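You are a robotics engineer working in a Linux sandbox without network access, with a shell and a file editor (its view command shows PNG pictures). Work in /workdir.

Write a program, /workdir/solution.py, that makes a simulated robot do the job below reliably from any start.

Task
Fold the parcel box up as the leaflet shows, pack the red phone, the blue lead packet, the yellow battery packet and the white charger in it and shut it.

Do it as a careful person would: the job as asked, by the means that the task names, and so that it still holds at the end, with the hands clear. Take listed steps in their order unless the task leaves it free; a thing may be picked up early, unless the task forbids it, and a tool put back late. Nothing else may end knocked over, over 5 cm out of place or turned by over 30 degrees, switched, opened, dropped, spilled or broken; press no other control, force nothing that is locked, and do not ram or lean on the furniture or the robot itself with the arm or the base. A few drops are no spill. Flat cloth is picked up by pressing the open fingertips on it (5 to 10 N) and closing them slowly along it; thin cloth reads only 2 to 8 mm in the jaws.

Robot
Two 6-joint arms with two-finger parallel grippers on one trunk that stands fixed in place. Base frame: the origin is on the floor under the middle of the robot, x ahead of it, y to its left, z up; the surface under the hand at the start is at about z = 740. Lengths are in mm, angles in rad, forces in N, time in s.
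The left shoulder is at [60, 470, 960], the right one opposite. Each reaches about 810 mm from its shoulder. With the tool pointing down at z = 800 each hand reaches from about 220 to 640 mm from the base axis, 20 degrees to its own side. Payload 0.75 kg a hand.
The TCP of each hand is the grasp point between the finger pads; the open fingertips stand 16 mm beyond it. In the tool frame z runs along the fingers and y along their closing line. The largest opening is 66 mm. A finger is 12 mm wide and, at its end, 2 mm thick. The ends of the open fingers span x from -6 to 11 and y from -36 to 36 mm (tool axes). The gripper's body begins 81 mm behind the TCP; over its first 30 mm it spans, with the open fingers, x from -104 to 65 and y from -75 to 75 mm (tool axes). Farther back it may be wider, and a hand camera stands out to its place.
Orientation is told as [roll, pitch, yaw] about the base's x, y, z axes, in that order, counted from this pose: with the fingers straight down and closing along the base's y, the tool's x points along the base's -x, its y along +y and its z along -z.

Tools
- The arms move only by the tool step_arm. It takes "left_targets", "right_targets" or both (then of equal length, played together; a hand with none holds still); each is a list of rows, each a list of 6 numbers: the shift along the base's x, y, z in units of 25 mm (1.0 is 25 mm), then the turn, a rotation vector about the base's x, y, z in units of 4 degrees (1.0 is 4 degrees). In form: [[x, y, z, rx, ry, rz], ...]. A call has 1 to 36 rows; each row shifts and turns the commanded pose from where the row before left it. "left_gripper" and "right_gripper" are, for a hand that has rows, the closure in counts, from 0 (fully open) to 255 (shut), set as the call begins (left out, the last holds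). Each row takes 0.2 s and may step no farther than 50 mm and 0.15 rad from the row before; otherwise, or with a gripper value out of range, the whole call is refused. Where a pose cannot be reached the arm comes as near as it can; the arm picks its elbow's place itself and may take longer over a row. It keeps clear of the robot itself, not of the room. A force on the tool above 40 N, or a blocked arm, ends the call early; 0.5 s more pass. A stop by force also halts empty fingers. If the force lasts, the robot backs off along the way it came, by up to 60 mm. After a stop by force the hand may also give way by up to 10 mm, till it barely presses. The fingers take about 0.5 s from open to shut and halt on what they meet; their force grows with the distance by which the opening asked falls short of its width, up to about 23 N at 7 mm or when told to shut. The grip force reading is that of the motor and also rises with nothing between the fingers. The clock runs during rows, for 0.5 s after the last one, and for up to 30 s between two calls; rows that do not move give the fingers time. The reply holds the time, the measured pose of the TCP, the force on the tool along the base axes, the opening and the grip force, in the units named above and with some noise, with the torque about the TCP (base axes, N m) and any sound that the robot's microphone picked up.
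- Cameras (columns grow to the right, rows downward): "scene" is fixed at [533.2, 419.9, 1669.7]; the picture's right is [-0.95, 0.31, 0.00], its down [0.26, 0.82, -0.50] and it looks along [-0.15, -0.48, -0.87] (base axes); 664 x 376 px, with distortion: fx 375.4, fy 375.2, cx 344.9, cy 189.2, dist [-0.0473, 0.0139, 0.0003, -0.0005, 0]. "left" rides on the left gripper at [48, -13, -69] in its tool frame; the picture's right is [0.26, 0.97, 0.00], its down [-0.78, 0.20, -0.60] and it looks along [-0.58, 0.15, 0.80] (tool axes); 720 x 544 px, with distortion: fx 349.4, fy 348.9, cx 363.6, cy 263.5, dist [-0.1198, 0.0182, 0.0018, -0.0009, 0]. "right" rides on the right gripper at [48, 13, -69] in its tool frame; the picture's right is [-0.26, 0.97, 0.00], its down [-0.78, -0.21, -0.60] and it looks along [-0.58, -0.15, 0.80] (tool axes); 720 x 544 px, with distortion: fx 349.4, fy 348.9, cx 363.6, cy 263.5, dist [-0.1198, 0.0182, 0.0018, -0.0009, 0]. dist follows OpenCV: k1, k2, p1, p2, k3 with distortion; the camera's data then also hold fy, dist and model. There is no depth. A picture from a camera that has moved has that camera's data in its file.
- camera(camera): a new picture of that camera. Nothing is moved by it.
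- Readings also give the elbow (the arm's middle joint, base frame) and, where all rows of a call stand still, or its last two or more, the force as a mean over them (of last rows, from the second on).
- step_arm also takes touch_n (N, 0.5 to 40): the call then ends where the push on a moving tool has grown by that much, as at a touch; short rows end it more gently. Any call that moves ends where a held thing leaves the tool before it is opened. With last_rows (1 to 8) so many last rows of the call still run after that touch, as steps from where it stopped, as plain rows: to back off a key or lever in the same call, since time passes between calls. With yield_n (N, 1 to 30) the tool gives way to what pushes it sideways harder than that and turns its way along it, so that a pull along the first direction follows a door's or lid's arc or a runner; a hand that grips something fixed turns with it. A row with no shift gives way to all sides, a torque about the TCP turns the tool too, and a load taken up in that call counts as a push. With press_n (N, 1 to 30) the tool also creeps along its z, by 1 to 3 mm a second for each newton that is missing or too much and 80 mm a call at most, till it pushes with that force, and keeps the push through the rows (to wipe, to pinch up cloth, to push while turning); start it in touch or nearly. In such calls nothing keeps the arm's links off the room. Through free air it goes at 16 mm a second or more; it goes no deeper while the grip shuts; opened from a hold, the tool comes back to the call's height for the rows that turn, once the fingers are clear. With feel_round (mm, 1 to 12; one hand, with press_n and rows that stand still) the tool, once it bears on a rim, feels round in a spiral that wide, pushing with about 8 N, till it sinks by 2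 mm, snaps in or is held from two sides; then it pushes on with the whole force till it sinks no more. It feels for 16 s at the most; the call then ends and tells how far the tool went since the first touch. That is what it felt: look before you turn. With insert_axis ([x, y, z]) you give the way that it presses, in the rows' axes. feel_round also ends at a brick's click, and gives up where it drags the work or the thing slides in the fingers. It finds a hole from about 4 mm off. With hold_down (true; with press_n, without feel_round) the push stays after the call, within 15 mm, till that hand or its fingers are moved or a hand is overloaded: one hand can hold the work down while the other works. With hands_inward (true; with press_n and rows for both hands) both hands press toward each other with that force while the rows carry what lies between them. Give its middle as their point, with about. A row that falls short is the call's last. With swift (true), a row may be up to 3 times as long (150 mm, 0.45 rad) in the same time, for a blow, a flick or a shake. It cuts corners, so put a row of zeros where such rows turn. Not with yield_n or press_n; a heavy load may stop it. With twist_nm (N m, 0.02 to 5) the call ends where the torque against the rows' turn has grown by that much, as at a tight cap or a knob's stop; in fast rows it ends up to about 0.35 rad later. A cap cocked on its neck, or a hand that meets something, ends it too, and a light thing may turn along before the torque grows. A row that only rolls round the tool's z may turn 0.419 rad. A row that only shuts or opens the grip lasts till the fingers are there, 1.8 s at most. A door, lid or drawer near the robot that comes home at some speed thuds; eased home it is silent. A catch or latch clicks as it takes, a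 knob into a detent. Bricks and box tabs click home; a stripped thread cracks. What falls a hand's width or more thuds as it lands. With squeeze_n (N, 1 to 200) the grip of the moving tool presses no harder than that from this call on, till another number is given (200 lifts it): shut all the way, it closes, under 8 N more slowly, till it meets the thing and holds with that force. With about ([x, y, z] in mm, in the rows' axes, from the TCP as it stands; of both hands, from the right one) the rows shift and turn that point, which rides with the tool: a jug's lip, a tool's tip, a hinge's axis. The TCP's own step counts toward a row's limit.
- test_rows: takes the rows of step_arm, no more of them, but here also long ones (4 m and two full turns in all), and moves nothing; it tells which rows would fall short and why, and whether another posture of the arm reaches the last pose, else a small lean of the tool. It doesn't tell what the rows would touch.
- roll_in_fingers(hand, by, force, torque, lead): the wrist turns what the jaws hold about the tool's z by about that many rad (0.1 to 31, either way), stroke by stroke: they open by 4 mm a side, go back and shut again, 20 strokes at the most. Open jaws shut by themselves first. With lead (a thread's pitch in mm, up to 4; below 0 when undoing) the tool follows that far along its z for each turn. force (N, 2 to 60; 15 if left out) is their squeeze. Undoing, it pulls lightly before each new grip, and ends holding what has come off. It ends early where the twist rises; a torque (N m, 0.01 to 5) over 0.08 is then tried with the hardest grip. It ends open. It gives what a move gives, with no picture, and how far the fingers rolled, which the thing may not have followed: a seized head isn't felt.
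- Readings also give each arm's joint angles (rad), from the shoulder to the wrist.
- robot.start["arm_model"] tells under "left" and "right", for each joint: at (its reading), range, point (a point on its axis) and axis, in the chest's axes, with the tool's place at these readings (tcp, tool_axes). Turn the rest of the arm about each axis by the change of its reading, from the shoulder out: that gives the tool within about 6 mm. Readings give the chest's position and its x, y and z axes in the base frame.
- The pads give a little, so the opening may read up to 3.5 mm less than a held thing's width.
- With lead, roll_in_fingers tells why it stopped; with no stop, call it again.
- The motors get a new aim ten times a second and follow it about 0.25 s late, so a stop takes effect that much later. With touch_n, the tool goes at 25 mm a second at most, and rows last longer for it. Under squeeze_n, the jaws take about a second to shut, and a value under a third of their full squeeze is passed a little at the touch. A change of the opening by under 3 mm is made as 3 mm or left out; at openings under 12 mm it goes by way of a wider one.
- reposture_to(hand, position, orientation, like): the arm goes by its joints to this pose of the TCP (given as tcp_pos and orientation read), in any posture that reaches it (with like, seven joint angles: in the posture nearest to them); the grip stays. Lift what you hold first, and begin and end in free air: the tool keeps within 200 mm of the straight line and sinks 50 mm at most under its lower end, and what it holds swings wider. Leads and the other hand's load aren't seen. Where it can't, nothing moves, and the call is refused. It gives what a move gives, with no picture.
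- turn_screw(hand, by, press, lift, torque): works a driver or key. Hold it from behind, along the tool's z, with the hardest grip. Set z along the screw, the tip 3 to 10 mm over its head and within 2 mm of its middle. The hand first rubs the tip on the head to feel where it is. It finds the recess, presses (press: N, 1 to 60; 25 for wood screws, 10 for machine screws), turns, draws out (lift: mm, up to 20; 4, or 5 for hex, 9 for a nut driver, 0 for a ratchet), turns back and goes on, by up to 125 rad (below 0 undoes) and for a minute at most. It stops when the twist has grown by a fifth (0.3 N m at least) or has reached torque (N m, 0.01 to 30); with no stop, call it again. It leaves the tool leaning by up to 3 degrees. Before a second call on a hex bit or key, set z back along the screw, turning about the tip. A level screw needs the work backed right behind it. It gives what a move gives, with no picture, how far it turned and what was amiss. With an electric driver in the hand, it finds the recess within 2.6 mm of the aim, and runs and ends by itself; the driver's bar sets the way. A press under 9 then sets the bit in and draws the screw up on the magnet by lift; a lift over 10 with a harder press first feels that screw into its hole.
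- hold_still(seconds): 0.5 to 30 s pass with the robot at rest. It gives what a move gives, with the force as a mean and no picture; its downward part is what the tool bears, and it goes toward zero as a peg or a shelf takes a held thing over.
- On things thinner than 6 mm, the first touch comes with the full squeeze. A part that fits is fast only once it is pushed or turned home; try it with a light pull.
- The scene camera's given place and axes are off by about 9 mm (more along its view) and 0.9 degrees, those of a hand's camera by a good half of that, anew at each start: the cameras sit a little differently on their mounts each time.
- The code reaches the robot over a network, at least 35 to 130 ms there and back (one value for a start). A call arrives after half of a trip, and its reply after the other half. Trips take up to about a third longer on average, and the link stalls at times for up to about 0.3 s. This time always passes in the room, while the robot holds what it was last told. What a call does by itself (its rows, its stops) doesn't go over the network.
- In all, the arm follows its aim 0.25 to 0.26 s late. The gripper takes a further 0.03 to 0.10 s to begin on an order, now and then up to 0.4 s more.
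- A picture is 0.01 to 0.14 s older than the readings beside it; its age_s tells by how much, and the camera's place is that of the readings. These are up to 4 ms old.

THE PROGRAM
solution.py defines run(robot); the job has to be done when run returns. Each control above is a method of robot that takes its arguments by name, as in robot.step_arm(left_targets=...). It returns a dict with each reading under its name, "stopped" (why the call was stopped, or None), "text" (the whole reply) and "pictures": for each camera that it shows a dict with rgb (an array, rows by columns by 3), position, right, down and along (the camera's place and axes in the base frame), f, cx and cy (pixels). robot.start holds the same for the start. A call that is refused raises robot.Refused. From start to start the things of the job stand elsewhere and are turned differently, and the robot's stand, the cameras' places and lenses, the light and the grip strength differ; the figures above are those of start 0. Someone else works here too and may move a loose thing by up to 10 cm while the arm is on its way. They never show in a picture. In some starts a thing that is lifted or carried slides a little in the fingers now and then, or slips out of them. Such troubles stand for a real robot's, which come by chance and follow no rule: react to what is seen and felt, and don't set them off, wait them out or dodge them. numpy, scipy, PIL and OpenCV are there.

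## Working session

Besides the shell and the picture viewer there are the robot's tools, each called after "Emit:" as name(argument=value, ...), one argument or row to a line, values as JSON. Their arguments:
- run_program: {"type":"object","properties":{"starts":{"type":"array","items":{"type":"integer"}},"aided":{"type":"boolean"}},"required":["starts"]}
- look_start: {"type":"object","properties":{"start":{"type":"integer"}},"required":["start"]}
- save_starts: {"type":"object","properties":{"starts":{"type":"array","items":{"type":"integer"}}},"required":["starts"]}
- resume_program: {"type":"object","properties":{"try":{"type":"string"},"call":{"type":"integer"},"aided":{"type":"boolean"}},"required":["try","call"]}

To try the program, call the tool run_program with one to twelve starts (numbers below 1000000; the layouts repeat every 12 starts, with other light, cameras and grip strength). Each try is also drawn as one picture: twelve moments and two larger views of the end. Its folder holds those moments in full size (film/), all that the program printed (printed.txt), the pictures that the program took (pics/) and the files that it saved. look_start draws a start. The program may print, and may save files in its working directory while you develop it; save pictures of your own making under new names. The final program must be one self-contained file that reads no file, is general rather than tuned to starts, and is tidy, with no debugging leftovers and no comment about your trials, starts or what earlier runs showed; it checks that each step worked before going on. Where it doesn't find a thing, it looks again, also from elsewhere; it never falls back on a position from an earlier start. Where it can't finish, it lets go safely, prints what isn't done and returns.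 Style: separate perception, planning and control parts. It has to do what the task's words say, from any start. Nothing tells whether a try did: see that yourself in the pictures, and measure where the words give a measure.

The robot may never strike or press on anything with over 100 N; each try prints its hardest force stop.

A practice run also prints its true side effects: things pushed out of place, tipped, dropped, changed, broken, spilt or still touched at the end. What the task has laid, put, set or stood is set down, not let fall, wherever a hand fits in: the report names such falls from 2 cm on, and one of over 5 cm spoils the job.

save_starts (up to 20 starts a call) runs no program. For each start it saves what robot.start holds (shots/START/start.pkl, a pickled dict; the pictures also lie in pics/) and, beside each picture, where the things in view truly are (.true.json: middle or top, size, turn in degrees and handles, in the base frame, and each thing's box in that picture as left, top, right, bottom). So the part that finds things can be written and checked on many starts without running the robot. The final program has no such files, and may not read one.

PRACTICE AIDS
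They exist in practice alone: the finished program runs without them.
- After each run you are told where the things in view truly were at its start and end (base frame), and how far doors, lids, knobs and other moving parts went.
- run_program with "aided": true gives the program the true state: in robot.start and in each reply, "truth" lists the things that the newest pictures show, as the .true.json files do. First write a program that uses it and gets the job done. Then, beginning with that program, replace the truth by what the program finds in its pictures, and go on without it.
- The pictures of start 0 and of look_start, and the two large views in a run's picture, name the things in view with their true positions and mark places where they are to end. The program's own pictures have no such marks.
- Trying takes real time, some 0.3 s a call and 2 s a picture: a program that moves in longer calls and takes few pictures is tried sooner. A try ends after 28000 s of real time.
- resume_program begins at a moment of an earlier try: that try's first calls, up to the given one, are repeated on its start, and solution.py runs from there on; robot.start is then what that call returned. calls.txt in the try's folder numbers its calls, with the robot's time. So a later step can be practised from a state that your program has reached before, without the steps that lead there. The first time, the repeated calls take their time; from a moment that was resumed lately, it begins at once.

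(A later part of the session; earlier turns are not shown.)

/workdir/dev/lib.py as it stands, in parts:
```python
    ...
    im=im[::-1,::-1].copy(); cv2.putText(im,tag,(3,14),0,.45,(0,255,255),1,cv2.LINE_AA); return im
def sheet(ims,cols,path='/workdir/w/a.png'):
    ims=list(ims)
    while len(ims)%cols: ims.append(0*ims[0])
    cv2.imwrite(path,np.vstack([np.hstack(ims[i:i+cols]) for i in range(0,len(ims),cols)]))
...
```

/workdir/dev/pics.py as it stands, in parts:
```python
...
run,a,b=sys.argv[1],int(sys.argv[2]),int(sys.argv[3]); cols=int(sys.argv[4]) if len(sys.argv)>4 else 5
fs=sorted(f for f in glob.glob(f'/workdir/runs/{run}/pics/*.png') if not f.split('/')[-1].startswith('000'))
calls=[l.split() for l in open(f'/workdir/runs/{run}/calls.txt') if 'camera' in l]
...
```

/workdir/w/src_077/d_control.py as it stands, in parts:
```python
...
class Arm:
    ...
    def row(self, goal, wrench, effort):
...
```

```bash
cd /workdir && cat > dev/ends.py <<'EOF'
"""python dev/ends.py RUN: last two film frames of each start"""
import sys,glob,cv2,numpy as np
ims=[]
for d in sorted(glob.glob(f'/workdir/runs/{sys.argv[1]}_start*')):
    fs=sorted(glob.glob(d+'/film/*.png')); row=[]
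    for f in fs[-2:]:
        im=cv2.imread(f); h,w=im.shape[:2]; im=im[int(.38*h):int(.88*h),int(.36*w):int(.70*w)]; im=cv2.resize(im,(260,216),interpolation=cv2.INTER_CUBIC)
        im=(255*(im/255)**.8).astype('u1'); cv2.putText(im,d.split('start')[1]+' '+f.split('_')[-1][:-4],(3,14),0,.45,(0,255,255),1,cv2.LINE_AA); row.append(im)
    ims.append(np.hstack(row))
while len(ims)%3: ims.append(0*ims[0])
cv2.imwrite('/workdir/w/a.png',np.vstack([np.hstack(ims[i:i+3]) for i in range(0,len(ims),3)]))
EOF
python dev/ends.py 077
```

```text
(no output)
```

View /workdir/w/a.png

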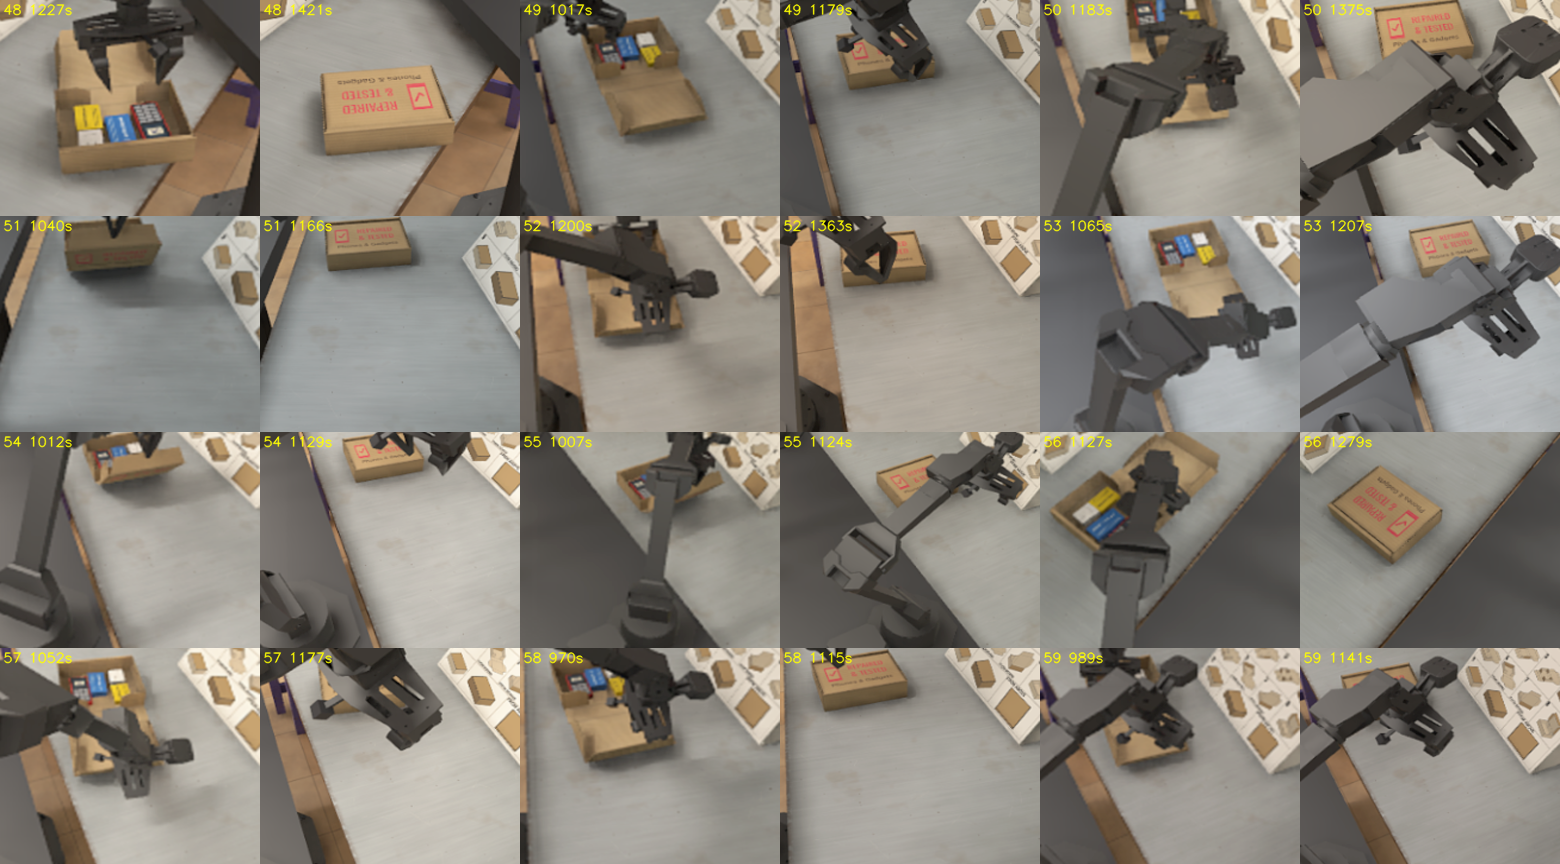

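```bash
cd /workdir && cat > dev/ends.py <<'EOF'
"""python dev/ends.py RUN: the packed box and the last two pictures of each start"""
import sys,glob,cv2,numpy as np
ims=[]
for d in sorted(glob.glob(f'/workdir/runs/{sys.argv[1]}_start*'))[int(sys.argv[2]):int(sys.argv[3])]:
    fs=sorted(glob.glob(d+'/pics/*.png'),key=lambda f:int(f.split('/')[-1].split('_')[0])); row=[]
    def col(f):
        h,s,v=np.moveaxis(cv2.cvtColor(cv2.imread(f),cv2.COLOR_BGR2HSV).astype(int),2,0)
        return min(((h>95)&(h<120)&(s>130)&(v>60)).sum(),((h>19)&(h<32)&(s>170)&(v>90)).sum())
    late=fs[-32:-4]; c=[col(f) for f in late]; good=[f for f,k in zip(late,c) if k>.2*max(c)]
    for f in [good[-1]]+fs[-3:]:
        im=cv2.imread(f)[::-1,::-1]; im=cv2.resize(im,(396,300),interpolation=cv2.INTER_AREA)
        im=(255*(im/255)**.8).astype('u1'); cv2.putText(im,d.split('start')[1]+' '+f.split('/')[-1][:-4],(3,14),0,.45,(0,255,255),1,cv2.LINE_AA); row.append(im)
    ims.append(np.hstack(row))
cv2.imwrite(f'/workdir/w/e{sys.argv[2]}.png',np.vstack(ims))
EOF
python dev/ends.py 077 0 4; python dev/ends.py 077 4 8; python dev/ends.py 077 8 12
```

```text
(no output)
```

View /workdir/w/e0.png

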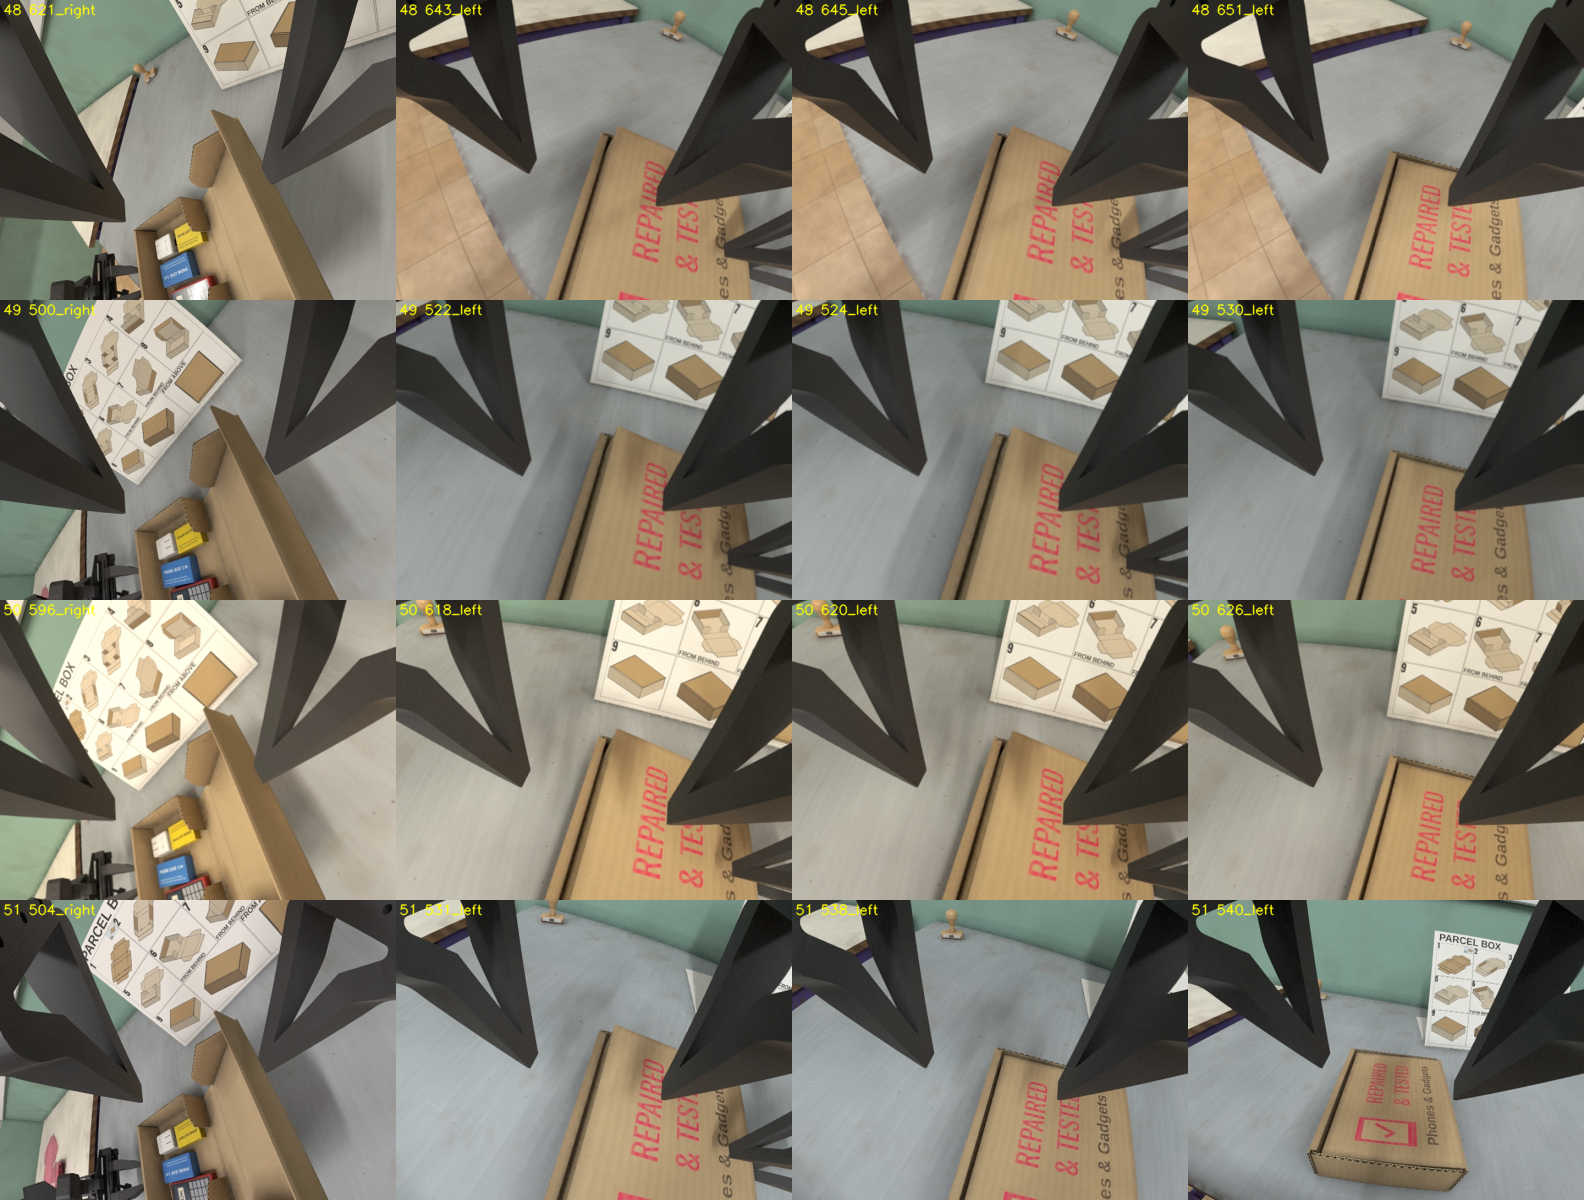

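View /workdir/w/e4.png

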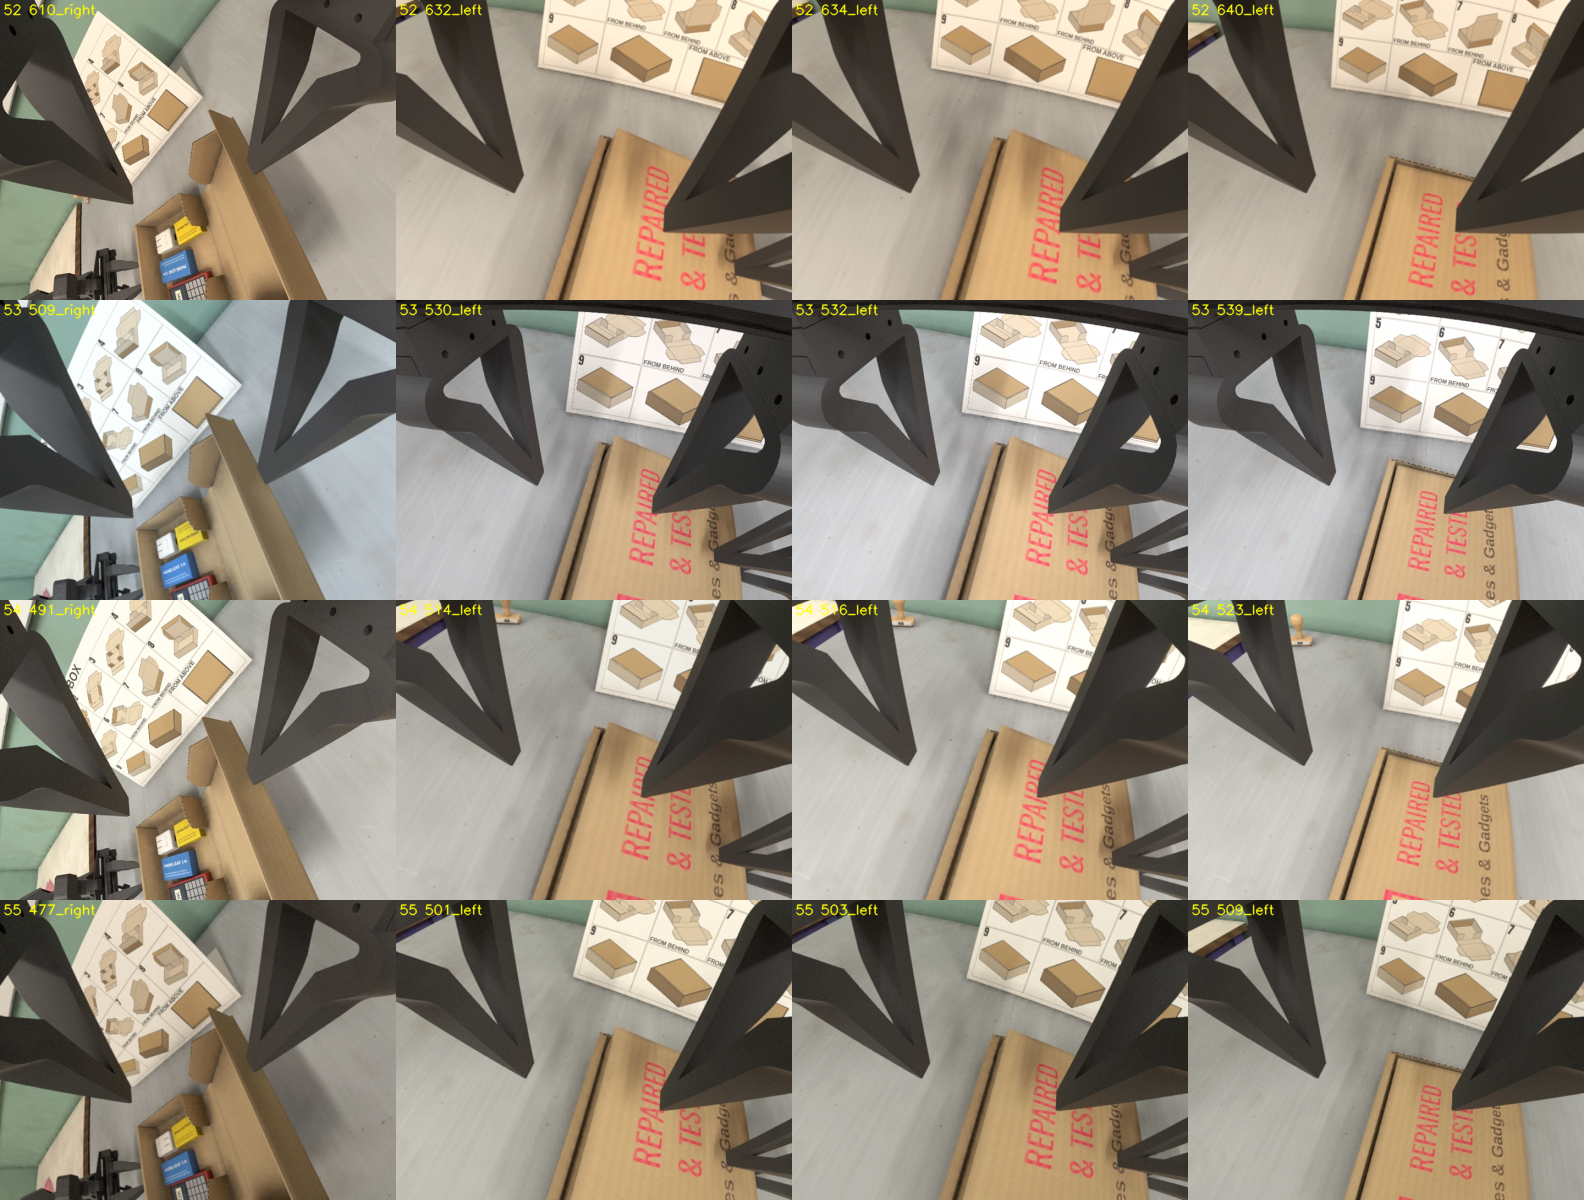

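View /workdir/w/e8.png

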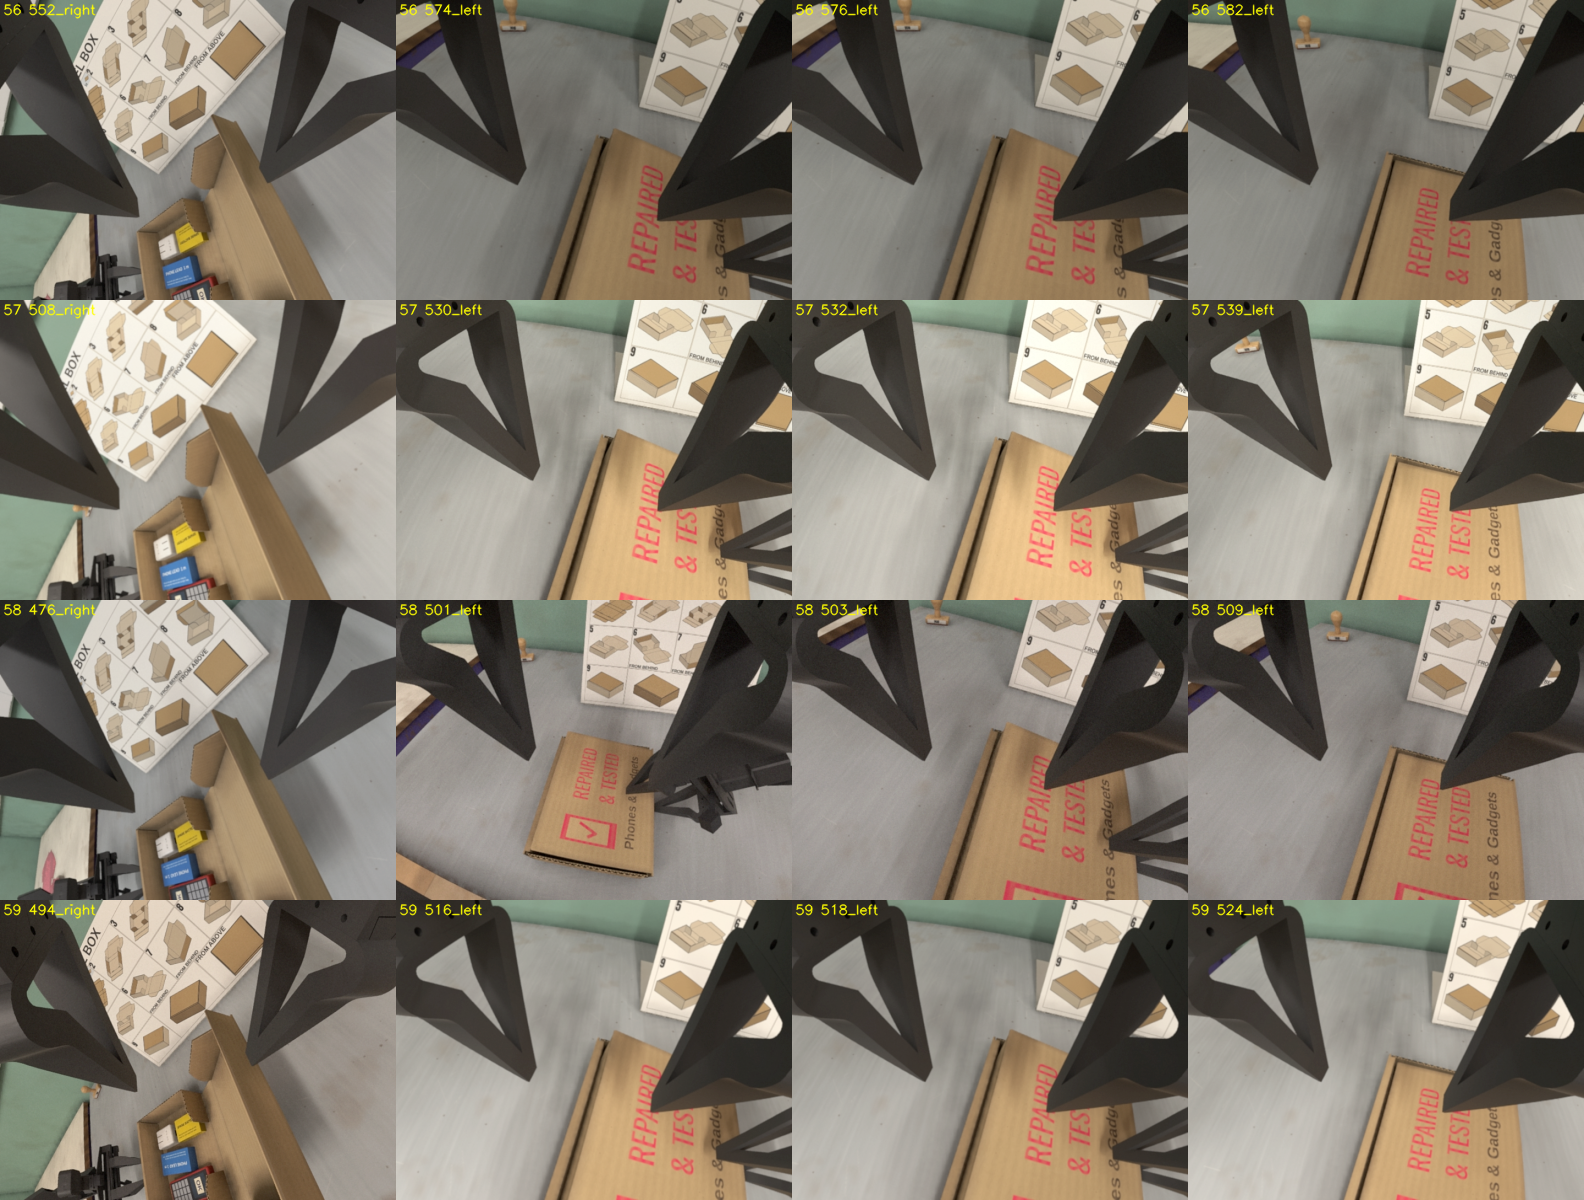

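```bash
cd /workdir && grep -n -i -o ".\{60\}click.\{40\}" runs/075_start36/texts.txt | head; cat src/c_plans.py
```

```text
# ======================================================================================
# Planning: where the box has to lie for a fold, which hands do it, and how they get there
# ======================================================================================

WORLD = Pose(np.zeros(3), np.eye(3))
FOREARM = block((-25, -25, 0), (25, 25, 300), 25)
PLACES = np.array(list(itertools.product(range(260, 561, 12), range(-280, 221, 15))), float)
EASE, CONTENT = 22.0, 8.0
DRAG_POINTS = (("base", 0, 0), ("base", 60, 0), ("base", -60, 0), ("lid", 0, 170), ("lid", 60, 250), ("lid", -60, 250),
               *((name, x, y) for name, y in (("inner wall", -170), ("front wall", -110), ("back wall", 115)) for x in (-60, 60)),
               *((side_name(sx), sx * 130, 0) for sx in (1, -1)))
# The leans and spins with which a hand that presses on a thing stays clear of the table.
PULL_SLANTS = (*itertools.product((15, 25, 35), (0, 180)), (45, 0), (55, 0))

# A stage of a hand's work; a joined one has to be reached from the one before without the wrist swinging round.
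Posture = namedtuple("Posture", "side aim width joined", defaults=(False,))
# Passes are both hands' aims at the moments when they work close together.
Rehearsal = namedtuple("Rehearsal", "script postures passes shapes gap angles")


def gap(first, second):
    """About the least distance between two lists of (solid, pose) bodies; below zero where they overlap."""
    least = np.inf
    for bodies, others in ((first, second), (second, first)):
        points = np.concatenate([place(pose, solid.probes) for solid, pose in bodies])
        least = min(least, *(solid.distance((points - pose.p) @ pose.R).min() for solid, pose in others))
    return least


def corners_of(bodies):
    return np.concatenate([place(pose, solid.corners) for solid, pose in bodies])


def box_shape(angles, frame=WORLD):
    return [(PANELS[name].solid, pose) for name, pose in panel_poses(angles, frame).items()]


def thinned(points, spacing):
    return points[np.unique((points / spacing).round(), axis=0, return_index=True)[1]]


def panel_grid(solid):
    low, high = solid.corners.min(0), solid.corners.max(0)
    axes = [np.linspace(low[k], high[k], int((high[k] - low[k]) / 34) + 2) for k in (0, 1)]
    points = np.array(list(itertools.product(*axes, [SKIN])))
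    return np.concatenate([points[solid.distance(points) < 0.1], solid.corners[solid.corners[:, 2] > 0]])


PANEL_GRIDS = {name: panel_grid(part.solid) for name, part in PANELS.items()}
HAND_POINTS = thinned(np.concatenate([solid.probes for solid in HAND_BODY]), 28)


def box_points(angles):
    return np.concatenate([place(pose, PANEL_GRIDS[name]) for name, pose in panel_poses(angles).items()])


def unfolded(script, angles):
    """A script's actions with each hold spelt out."""
    for action in script:
        if isinstance(action, Hold):
            yield from landing(angles, action)
        else:
            yield action


def rehearse(script, angles):
    """Runs through a script in the mind: the hands' postures, the box's shapes, and how near the hands come."""
    angles, postures, passes, now, least = dict(angles), [], [], {}, np.inf
    widths, joined, shapes = dict.fromkeys(SIDES, OPEN), dict.fromkeys(SIDES, False), [box_points(angles)]
    for action in unfolded(script(angles), angles):
        if isinstance(action, Expect):
            angles.update({name: span[1] for name, span in action.ranges.items()})
            shapes.append(box_points(angles))
        elif isinstance(action, Leave):
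            now.pop(action.side, None)
        elif not isinstance(action, (Look, Take)):
            side = action.side
            joined[side] &= not isinstance(action, Approach)
            if getattr(action, "grip", None) is not None and not getattr(action, "squeeze", None):
                widths[side] = action.grip
            for aim in action.aims if isinstance(action, Move) else [action.aim]:
                now[side] = aim, hand_bodies(aim, widths[side])
                if not any(other == side and np.abs(aim.p - old.p).max() < 12 and np.abs(aim.R - old.R).max() < 0.15
                           and (old.force[2] < -5) == (aim.force[2] < -5) for other, old, *_ in postures):
                    postures.append(Posture(side, aim, widths[side], joined[side]))
                    joined[side] = True
                    apart = gap(*(bodies for _, bodies in now.values())) if len(now) == 2 else np.inf
                    least = min(least, apart)
                    if apart < 80:
                        passes.append({one: now[one][0] for one in SIDES})
    return Rehearsal(script, postures, passes, thinned(np.concatenate(shapes), 15), least, angles)


def joint_ease(q):
    """How far, as a length at the hand, the joints are from their limits and from a stretched arm."""
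    stretch = 606 * (1 - np.cos((q[..., 2] - 0.196) / 2)) - 7
    limits = 150 * (np.minimum(q - JOINT_LOW - [0, 0, 0, 0, 0.1, 0], JOINT_HIGH - q).min(-1) - 0.04)
    return np.nan_to_num(np.minimum(stretch, limits), nan=-99)


class Planner:
    """Judges work at many spots at once. Ease is the least room left anywhere, in mm: work needs more than zero."""

    def __init__(self, belief):
        self.belief, self.table = belief, belief.table

    def frames(self, spots):
        return on_table(spots, self.belief.x[HEIGHT])

    def room(self, points, margin=4):
        """The least distance of each set of points from the robot's deck and from what stands round the table."""
        deck = np.maximum(points[..., 0] - DECK.corners[:, 0].max(), np.abs(points[..., 2] - 801) - 32)
        return np.minimum(deck - 4, self.table.clearance(points) - margin).min(-1)

    def thing_map(self, without=None):
        """For each cell of the table, as bits, the things that lie on it or close by, outside the box."""
        bits = np.zeros(self.table.SHAPE, np.uint8)
        for name, body in zip(self.belief.things, self.belief.thing_bodies()):
            if name != without and not self.belief.in_box(self.belief.things[name]):
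                bits[grow(self.table.under([body]), 2)] |= 1 << list(THINGS).index(name)
        return bits

    def things_met(self, bits, points):
        low = points[..., 2] < self.belief.x[HEIGHT] + 36
        return np.bitwise_or.reduce(self.table.at(bits, points) * low, -1)

    def judge_hand(self, side, aim, width, frames, bits):
        tips = compose(frames, aim)
        q = joints_for(side, tips, self.belief.calibration(side))
        ease = joint_ease(q)
        met, fit = np.zeros(len(ease), np.uint8), ease > -20
        points = place(Pose(frames.p[fit], frames.R[fit]), corners_of(hand_bodies(aim, width)))
        ease[fit], met[fit] = np.minimum(ease[fit], self.room(points)), self.things_met(bits, points)
        if aim.force[2] < -5:
            ease = np.minimum(ease, self.table.at(self.table.inset, tips.p) - 15)
        return ease, met, q

    def judge_box(self, shape, frames, bits):
        points = place(frames, shape)
        support = self.table.at(self.table.inset, place(frames, PANELS["base"].solid.corners)).min(-1) + 45
        return np.minimum(self.room(points, 12), support), self.things_met(bits, points)

    def judge(self, postures, shape, spots, bits):
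        """The ease at each spot, and the things in the way there."""
        ease, met = np.full(len(spots), EASE), np.zeros(len(spots), np.uint8)
        last = {side: np.zeros((len(spots), 6)) for side in SIDES}
        for side, aim, width, joined in postures:
            live = ease > -20
            part, more, q = self.judge_hand(side, aim, width, self.frames(spots[live]), bits)
            part[joined & (np.abs(q - last[side][live]).max(1) > np.pi)] = -99
            ease[live], met[live], last[side][live] = np.minimum(ease[live], part), met[live] | more, q
        if shape is not None:
            live = ease > -20
            part, more = self.judge_box(shape, self.frames(spots[live]), bits)
            ease[live], met[live] = np.minimum(ease[live], part), met[live] | more
        return ease, met

    def forearm_ease(self, aims, frames):
        """The ease that the hands have from each other's forearm by the readings, which the robot keeps them apart by."""
        chains = {side: arm_chain(side, joints_for(side, compose(frames, aim), self.belief.calibration(side)))
                  for side, aim in aims.items()}
        gaps = []
        for side, (_, places, _) in chains.items():
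            arm, offsets = (places[2] - places[4])[:, None], place(chains[OTHER[side]][0], HAND_POINTS) - places[4][:, None]
            share = np.clip((offsets * arm).sum(-1, keepdims=True) / (arm ** 2).sum(-1, keepdims=True), 0, 1)
            gaps.append(np.linalg.norm(offsets - share * arm, axis=-1).min(-1))
        return np.interp(np.nan_to_num(np.min(gaps, 0)), (0, 48, 54, 59, 68), (-50, -3, 3, 9, EASE))

    def judge_option(self, option, spots, bits):
        ease, met = self.judge(option.postures, option.shapes, spots, bits)
        for aims in option.passes:
            live = ease > -8
            ease[live] = np.minimum(ease[live], self.forearm_ease(aims, self.frames(spots[live])))
        return ease, met

    def judge_options(self, rehearsals, spots, bits):
        """For each spot the best of a step's options: its number, its ease and the things in its way."""
        ease, met = map(np.array, zip(*(self.judge_option(option, spots, bits) for option in rehearsals)))
        cramp = np.array([[0.3 * max(18 - option.gap, 0) + 0.2 * k] for k, option in enumerate(rehearsals)])
        best = (ease - cramp - 6.0 * np.bitwise_count(met)).argmax(0)
        return best, ease[best, np.arange(len(spots))], met[best, np.arange(len(spots))]

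    def rehearse_step(self, step, angles):
        rehearsals = [rehearse(script, angles) for script in step.options]
        widest = max(option.gap for option in rehearsals)
        return [option for option in rehearsals if option.gap > min(6, widest - 3)]

    def best_spot(self, steps, rehearsals, yaws, bits):
        """The merit, the ease and the things in the way of the spot that suits the most steps, and that spot."""
        spots, here = np.array([(*xy, angle) for angle in yaws for xy in PLACES]), self.belief.spot
        least, blocked = np.full(len(spots), EASE), np.zeros(len(spots), np.uint8)
        for count, step in enumerate(steps):
            if count:
                rehearsals = self.rehearse_step(step, rehearsals[0].angles)
            _, ease, more = self.judge_options(rehearsals, spots, bits)
            ease = np.minimum(ease, least)
            if count and ease.max() < min(CONTENT + 4, least.max() - 1):
                break
            keep = ease > min(CONTENT, ease.max() - 1)
            spots, least, blocked = spots[keep], ease[keep], (blocked | more)[keep]
        merit = least - 3.0 * np.bitwise_count(blocked) - 0.015 * np.hypot(*(spots - here)[:, :2].T)
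        best = (merit - 0.1 * np.abs(spots[:, 2] - 180)).argmax()
        return merit[best], least[best], blocked[best], spots[best]

    def work_spot(self, steps, drags):
        """Where the box is to lie for the first step, and for as many after it as can be.

        Returns that spot or, where the box can stay, the script to use; and the things that are in the way.
        The box is kept with its lid toward the robot's right, and is turned no more than it has to be.
        The more drags there have been for this step, the less is asked of the spot."""
        may_turn = drags < 4
        here, bits = self.belief.spot, self.thing_map()
        rehearsals = self.rehearse_step(steps[0], self.belief.angles())
        (option,), (present,), (met,) = self.judge_options(rehearsals, here[None], bits)
        stay = None, rehearsals[option].script, met
        square = abs(wrap(here[2] - 180)) < 9 or self.belief.packed or not may_turn
        if present >= max(CONTENT - 4 * drags, -3) and square and not met:
            return stay
        results = []
        for yaws in [[here[2] % 360]] * bool(square) + [(175, 180, 185), range(140, 221, 10)] * may_turn:
            results.append(self.best_spot(steps, rehearsals, yaws, bits))
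            if results[-1][1] > (2 if self.belief.packed else 5):
                break
        merit, least, blocked, spot = max(results, key=lambda result: result[1])
        if present > 0 and (square or least < 5) and min(present, CONTENT + 4) - 3.0 * np.bitwise_count(met) > merit - 3:
            return stay
        if least < -3:
            raise Trouble(f"there is no place on the table at which the hands can {steps[0].name}")
        return spot, None, blocked

    def drag_holds(self, side, point, width, ways, bits):
        """The holds at a point that can drag the box: for each, along each way, its ease so far and the things met."""
        angles, frames, force = self.belief.angles(), self.frames(ways.reshape(-1, 3)), 12 + len(self.belief.packed) / 2
        holds = [Hold(side, *point, azimuth, lean, spin, width, force) for azimuth in range(0, 360, 45)
                 for lean, spin in ((0, 0), (15, 0), (15, 180), (30, 0), (30, 180))]
        lifted = {name: angles[name] for name in flattened(holds[0])}
        pressed = {**angles, **dict.fromkeys(lifted, 0.0)}
        if place(panel_poses(pressed)[point[0]], [(*point[1:], 0)])[0, 2] > 2 or sum(lifted.values()) > 85:
            return
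        standing = [body for body in box_shape(pressed) if corners_of([body])[:, 2].max() > 12]
        standing += [(THING_SOLIDS[name], on_table(spot, CARD)) for name, spot in self.belief.packed.items()]
        room, touched = self.judge_box(box_points(pressed), frames, bits)
        room, touched = room - min(room[0] - 4, 0), touched & ~touched[0]
        for hold in holds:
            aim = hold_aim(hold, {}, 0, hold.force)
            ease, met, q = self.judge_hand(side, aim, width, frames, bits)
            ease[np.abs(q[:, 5] - q[0, 5]) > np.pi] = -99
            if ease[0] > 1 and not (standing and min(gap(hand_bodies(raised(aim, rise), width), standing) for rise in (0, 40)) < 6):
                first = self.judge_hand(side, raised(hold_aim(hold, lifted, 8), 55), width, self.frames(ways[0, :1]), bits)[0]
                yield (hold, np.minimum.accumulate(np.minimum(np.minimum(ease, first), room).reshape(ways.shape[:2]), 1),
                       (met | touched).reshape(ways.shape[:2]))

    def drag(self, goal):
        """How to drag the box toward the goal: the holds, the spots on the way, and the things in it.

        One hand can only shift the box; it takes two, well apart, to turn it."""
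        start, bits, angles = self.belief.spot, self.thing_map(), self.belief.angles()
        change = np.r_[(goal - start)[:2], wrap(goal[2] - start[2])]
        share = np.linspace(0, 1, int(np.abs(change * [1, 1, 4]).max() / 12) + 3)[:, None]
        ways = start + change * (share + np.array([0, 1, -1])[:, None, None] * share * (1 - share) * [1, 1, -1])
        turning = abs(change[2]) > 1

        def rate(team):
            holds, ease, met = zip(*team)
            ease, met = np.min(ease, 0), np.bitwise_or.reduce(met)
            cost = sum(hold.lean / 15 + sum(angles[name] for name in flattened(hold)) / 5 for hold in holds)
            if len(holds) == 2:
                cost += max(260 - np.hypot(holds[0].x - holds[1].x, holds[0].y - holds[1].y), 0) ** 2 / 1000
            else:
                cost += np.hypot(holds[0].x, holds[0].y) / (25 if self.belief.packed else 100)
            results = [(-np.inf,)]
            for k, count in enumerate((ease > 1).sum(1)):
                blocked = np.bitwise_or.reduce(met[k, :count])
                merit = 60 * count / len(share) + min(ease[k, count - 1], 15) - 8.0 * np.bitwise_count(blocked)
                if count > 2:
                    results.append((merit - bool(k) - cost, holds, ways[k, :count], blocked))
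            return max(results, key=lambda result: result[0])

        def apart(holds, spot):
            aims = [carried(self.frames(spot), hold_aim(hold, {})) for hold in holds]
            return gap(*(self.arm_bodies(hold.side, joints_for(hold.side, aim), OPEN) for hold, aim in zip(holds, aims))) > 35

        left, right = ([one for point in DRAG_POINTS for one in sorted(
            self.drag_holds(side, point, 12 if turning else OPEN, ways, bits), key=lambda one: rate([one])[0])[-2:]] for side in SIDES)
        teams = itertools.product(left, right) if turning else zip(left + right)
        for merit, *plan in sorted(map(rate, teams), key=lambda result: -result[0]):
            if merit > -np.inf and (not turning or all(apart(plan[0], spot) for spot in plan[1][[0, -1]])):
                return plan
        if turning and np.hypot(*change[:2]) > 25:
            return self.drag(np.r_[goal[:2], start[2]])
        raise Trouble("no hand can drag the box")

    def grasps(self, name):
        """The ways to take a thing where it lies, the best first. The fingers open as wide as there is room for."""
        spots, bits, found = np.array([self.belief.things[name]]), self.thing_map(), []
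        frame, others = self.frames(spots[0]), self.belief.other_bodies(name) + self.belief.box_bodies()[1:]
        for grasp in itertools.starmap(Grasp, itertools.product(SIDES, (90, -90), (0, 8, 15, 22, 30), (0, 180))):
            aims = [grasp_aim(name, grasp), grasp_aim(name, grasp, CARRY), hover_aim(name, grasp_aim(name, grasp))]
            ease = self.judge([Posture(grasp.side, aim, OPEN) for aim in aims], None, spots, bits)[0][0]
            for grasp in (grasp._replace(play=play) for play in (18, 12, 8) if ease > 0):
                hands = [hand_bodies(carried(frame, aim), grasp_opening(name, grasp)) for aim in (aims[0], backed(aims[0], 34), aims[2])]
                room = gap(sum(hands, []), others)
                if room > 1 or grasp.play == 8 and room > -5:
                    found.append((min(ease, room + 6, 12) - grasp.lean / 30 + grasp.play / 5, grasp))
                    break
        return [grasp for _, grasp in sorted(found, reverse=True)]

    def take_ease(self, name, spots, bits, leans):
        """The ease of the best way to take a thing with one of these leans, at each spot."""
        return np.max([self.judge([Posture(grasp.side, grasp_aim(name, grasp, rise), OPEN) for rise in (0, CARRY)], None, spots, bits)[0]
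                       for grasp in itertools.starmap(Grasp, itertools.product(SIDES, (90, -90), leans, (0, 180)))], 0)

    def pull(self, name):
        """How to slide a thing under the fingertips to where it can be taken: a grasp on its top, and its way.

        It keeps away from the box and from the other things if it can, and always stays on the table."""
        here, bits = self.belief.things[name], self.thing_map(name)
        room = signed_distance(~((bits > 0) | grow(self.table.under(self.belief.box_bodies()), 2))) * self.table.CELL
        moves = np.array([(*along(length, heading), spin) for length in (20, 40, 65, 95, 130)
                          for heading in range(0, 360, 15) for spin in (0, 30, -30)])
        ways = here + moves[:, None] * np.linspace(0, 1, 11)[:, None]
        points = place(self.frames(ways), THING_SOLIDS[name].probes)
        free, inset = (self.table.at(grid, points).min(-1) for grid in (room, self.table.inset))
        handy = self.take_ease(name, ways[:, -1], bits, (0, 15, 30))
        fit = (handy > 0) & (free[:, 1:].min(-1) > -16) & (free[:, -1] > -11) & (inset.min(-1) >= np.minimum(inset[:, 0] - 5, -8))
        worth, best = np.minimum(handy, 2 * free[:, 1:].min(-1)) - np.abs(moves) @ (0.02, 0.02, 0.08), (-np.inf,)
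        for side, azimuth, slant in itertools.product(SIDES, range(0, 360, 20), PULL_SLANTS):
            grasp = Grasp(side, azimuth, *slant)
            pressing, hovering = (Posture(side, aim, PULL_OPENING) for aim in (pull_aim(name, grasp), hover_aim(name, pull_aim(name, grasp))))
            if fit.any() and self.judge([pressing, hovering], None, here[None], bits)[0][0] > 0:
                ease = self.judge([pressing], None, ways.reshape(-1, 3), bits)[0].reshape(ways.shape[:2]).min(1)
                merit = np.where(fit & (ease > 0), worth + np.minimum(ease - 8, 0) - (grasp.lean / 30) ** 3, -np.inf)
                if merit.max() > best[0]:
                    best = merit.max(), grasp, ways[merit.argmax()]
        return best[1:]

    def pull_home(self, name):
        """How to slide a thing that has fallen into the box to its berth, where there is room for the fingers."""
        here, bits, walls, best = self.belief.things[name], self.thing_map(), self.belief.box_bodies()[1:], (0,)
        berth = compose(self.belief.frame, berth_frame(name)).p
        way = here + np.r_[berth[:2] - here[:2], wrap(2 * (self.belief.spot[2] - here[2])) / 2] * np.linspace(0, 1, 11)[:, None]
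        for side, azimuth, slant in itertools.product(SIDES, range(0, 360, 30), ((0, 0), *PULL_SLANTS[:4])):
            grasp = Grasp(side, azimuth, *slant)
            aims = pull_aim(name, grasp), hover_aim(name, pull_aim(name, grasp))
            ease = self.judge([Posture(side, aim, PULL_OPENING) for aim in aims], None, way, bits)[0].min()
            for aim, spot in itertools.product(aims, way[::5]):
                if ease > best[0]:
                    ease = min(ease, gap(hand_bodies(carried(self.frames(spot), aim), PULL_OPENING), walls) + 2)
            if ease > best[0]:
                best = ease, grasp, way
        return best[1:]

    def stow_step(self, name):
        """The step that packs a thing: each way to take it, with each way round that leaves the hand room in the box."""
        takes, rooms, box = {}, {}, box_shape(self.belief.angles())[1:]
        for grasp in self.grasps(name):
            takes.setdefault(grasp._replace(azimuth=0), grasp)
        for take, azimuth in itertools.product(takes.values(), (90, -90)):
            aims = [carried(berth_frame(name), grasp_aim(name, take._replace(azimuth=azimuth), rise)) for rise in (0, 40, CARRY)]
            rooms[take, azimuth] = min(gap(hand_bodies(aim, THINGS[name].size[0] + 4), box) for aim in aims)
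        least = np.clip(max(rooms.values(), default=0) - 1, -9, -3)
        return Step(f"pack the {name}", {}, [variants(stow, [name], [take], [azimuth])[0]
                                             for (take, azimuth), room in rooms.items() if room > least])

    def free_spot(self, name, box_spots, handiness):
        """A grasp, and a place for the thing that is clear of the others and of the box at all its spots.

        Handiness is what it is worth, as ease, that an upright hand can take the thing from there."""
        bits = self.thing_map(name)
        taken = shrink(bits > 0, 2)
        for spot in box_spots:
            taken |= self.table.under(box_shape(self.belief.angles(), self.frames(spot)))
            taken |= self.table.under(box_shape({name: self.belief.angle(name) * (name not in ("back wall", "lid"))
                                                 for name in HINGES}, self.frames(spot)))
        room = np.minimum(ndimage.distance_transform_edt(~taken) * self.table.CELL - 14, self.table.inset - 8)
        here = self.belief.things[name]
        spots = np.array(list(itertools.product(range(240, 700, 20), range(-500, 501, 20), range(0, 360, 30))), float)
        spots = spots[self.table.at(room, spots) > THINGS[name].size[0] / 2]
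        free = self.table.at(room, place(self.frames(spots), THING_SOLIDS[name].probes)).min(-1)
        spots, free, best = spots[free > 0], free[free > 0], (-np.inf,)
        if len(spots):
            cost = 0.02 * np.hypot(*(spots - here)[:, :2].T) + 0.01 * np.abs(wrap(spots[:, 2] - here[2]))
            cost += handiness * (self.take_ease(name, spots, bits, (0, 15)) < 8)
            for grasp in self.grasps(name)[:6]:
                postures = [Posture(grasp.side, grasp_aim(name, grasp, rise), OPEN) for rise in (0, 110)]
                ease = self.judge(postures, None, spots, bits)[0]
                merit = np.where(ease > 0, np.minimum(ease, free - 10) - cost, -np.inf)
                if merit.max() > best[0] + 2:
                    best = merit.max(), grasp, spots[merit.argmax()]
        if len(best) == 1:
            raise Trouble(f"there is no free place for the {name}")
        return best[1:]

    def arm_bodies(self, side, q, width):
        tip, places, _ = arm_chain(side, q, self.belief.calibration(side))
        z = (places[4] - places[2]) / np.linalg.norm(places[4] - places[2])
        x = np.cross(UP, z) / np.linalg.norm(np.cross(UP, z))
        return hand_bodies(tip, width) + [(FOREARM, Pose(places[2], np.c_[x, np.cross(z, x), z]))]

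    def clearances(self, side, q, width, other, load=None):
        """How clear an arm is of the other one, of the box and the things, of the table and of the room."""
        bodies = self.arm_bodies(side, q, width)
        if load:
            bodies.append((load[0], compose(bodies[-2][1], load[1])))
        points = np.concatenate([place(pose, solid.probes) for solid, pose in bodies])
        return np.array([gap(bodies, other), gap(bodies, self.belief.box_bodies() + self.belief.thing_bodies()),
                         points[:, 2].min() - self.belief.x[HEIGHT], self.room(points)])

    def route(self, side, start, goal, width, other, load=None):
        """Joint postures that lead from start to goal through free air; load is a held (solid, pose in the tip frame)."""
        calibration = self.belief.calibration(side)

        def aside(q, height, pulls=(0, 0.08, 0.16)):
            tip = tip_pose(side, q, calibration)
            home = np.r_[(SHOULDER[side] - tip.p)[:2], 0]
            moved = [joints_for(side, Pose(tip.p + height * UP + pull * home, tip.R), calibration) for pull in pulls]
            return next(([q] for q in moved if joint_ease(q) > -5), [])

        def clear(q):
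            return self.clearances(side, q, width, other, load)

        ends = np.minimum(clear(start), clear(goal))
        wanted, needed = np.minimum(ends - 2, (28, 18, 25, 10)), np.minimum(ends - (3, 10, 10, 10), (12, 4, 8, -2))
        near = [(50,), (120,), (190,), (25, (0.25, 0.15))]
        ways = [[], *([*aside(start, *a), *aside(goal, *a)] for a in near),
                *([*aside(start, *a), PARK, *aside(goal, *b)] for a, b in itertools.product([*near, (20,)], repeat=2))]
        best = 0, None
        for way in ways:
            postures, least = [], np.full(4, np.inf)
            for a, b in itertools.pairwise([start, *way, goal]):
                tips = tip_pose(side, a), tip_pose(side, b)
                count = int(max(np.abs(b - a).max() / 0.1, np.linalg.norm(tips[1].p - tips[0].p) / 26,
                                np.linalg.norm(turn_vector(tips[1].R @ tips[0].R.T)) / 0.095)) + 1
                postures += [a + (b - a) * (k + 1) / count for k in range(count)]
            for q in postures[:-1]:
                least = np.minimum(least, clear(q))
                if (least - needed).min() < best[0] and (least < wanted).any():
                    break
            if (least >= wanted).all():
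                return postures
            best = max(best, ((least - needed).min(), postures), key=lambda result: result[0])
        if best[1] is None:
            raise Trouble(f"the {side} hand finds no free way")
        return best[1]

    def viewpoints(self, side, target, width, other):
        """Postures from which a hand's camera sees the target between its fingers."""
        for azimuth, lean, height in itertools.product(range(0, 360, 45), (0, 20), (170, 240)):
            R = tool(azimuth, lean)
            q = joints_for(side, Pose(target - R @ (-25 - 0.25 * height, 0, height), R), self.belief.calibration(side))
            if joint_ease(q) > 3 and self.clearances(side, q, width, other).min() > 25:
                yield q


# A posture, the same for both arms, that is high and close to the arm's own shoulder.
PARK = np.array([0.3, -0.55, 1.85, 0.0, 1.45, 0.0])
```

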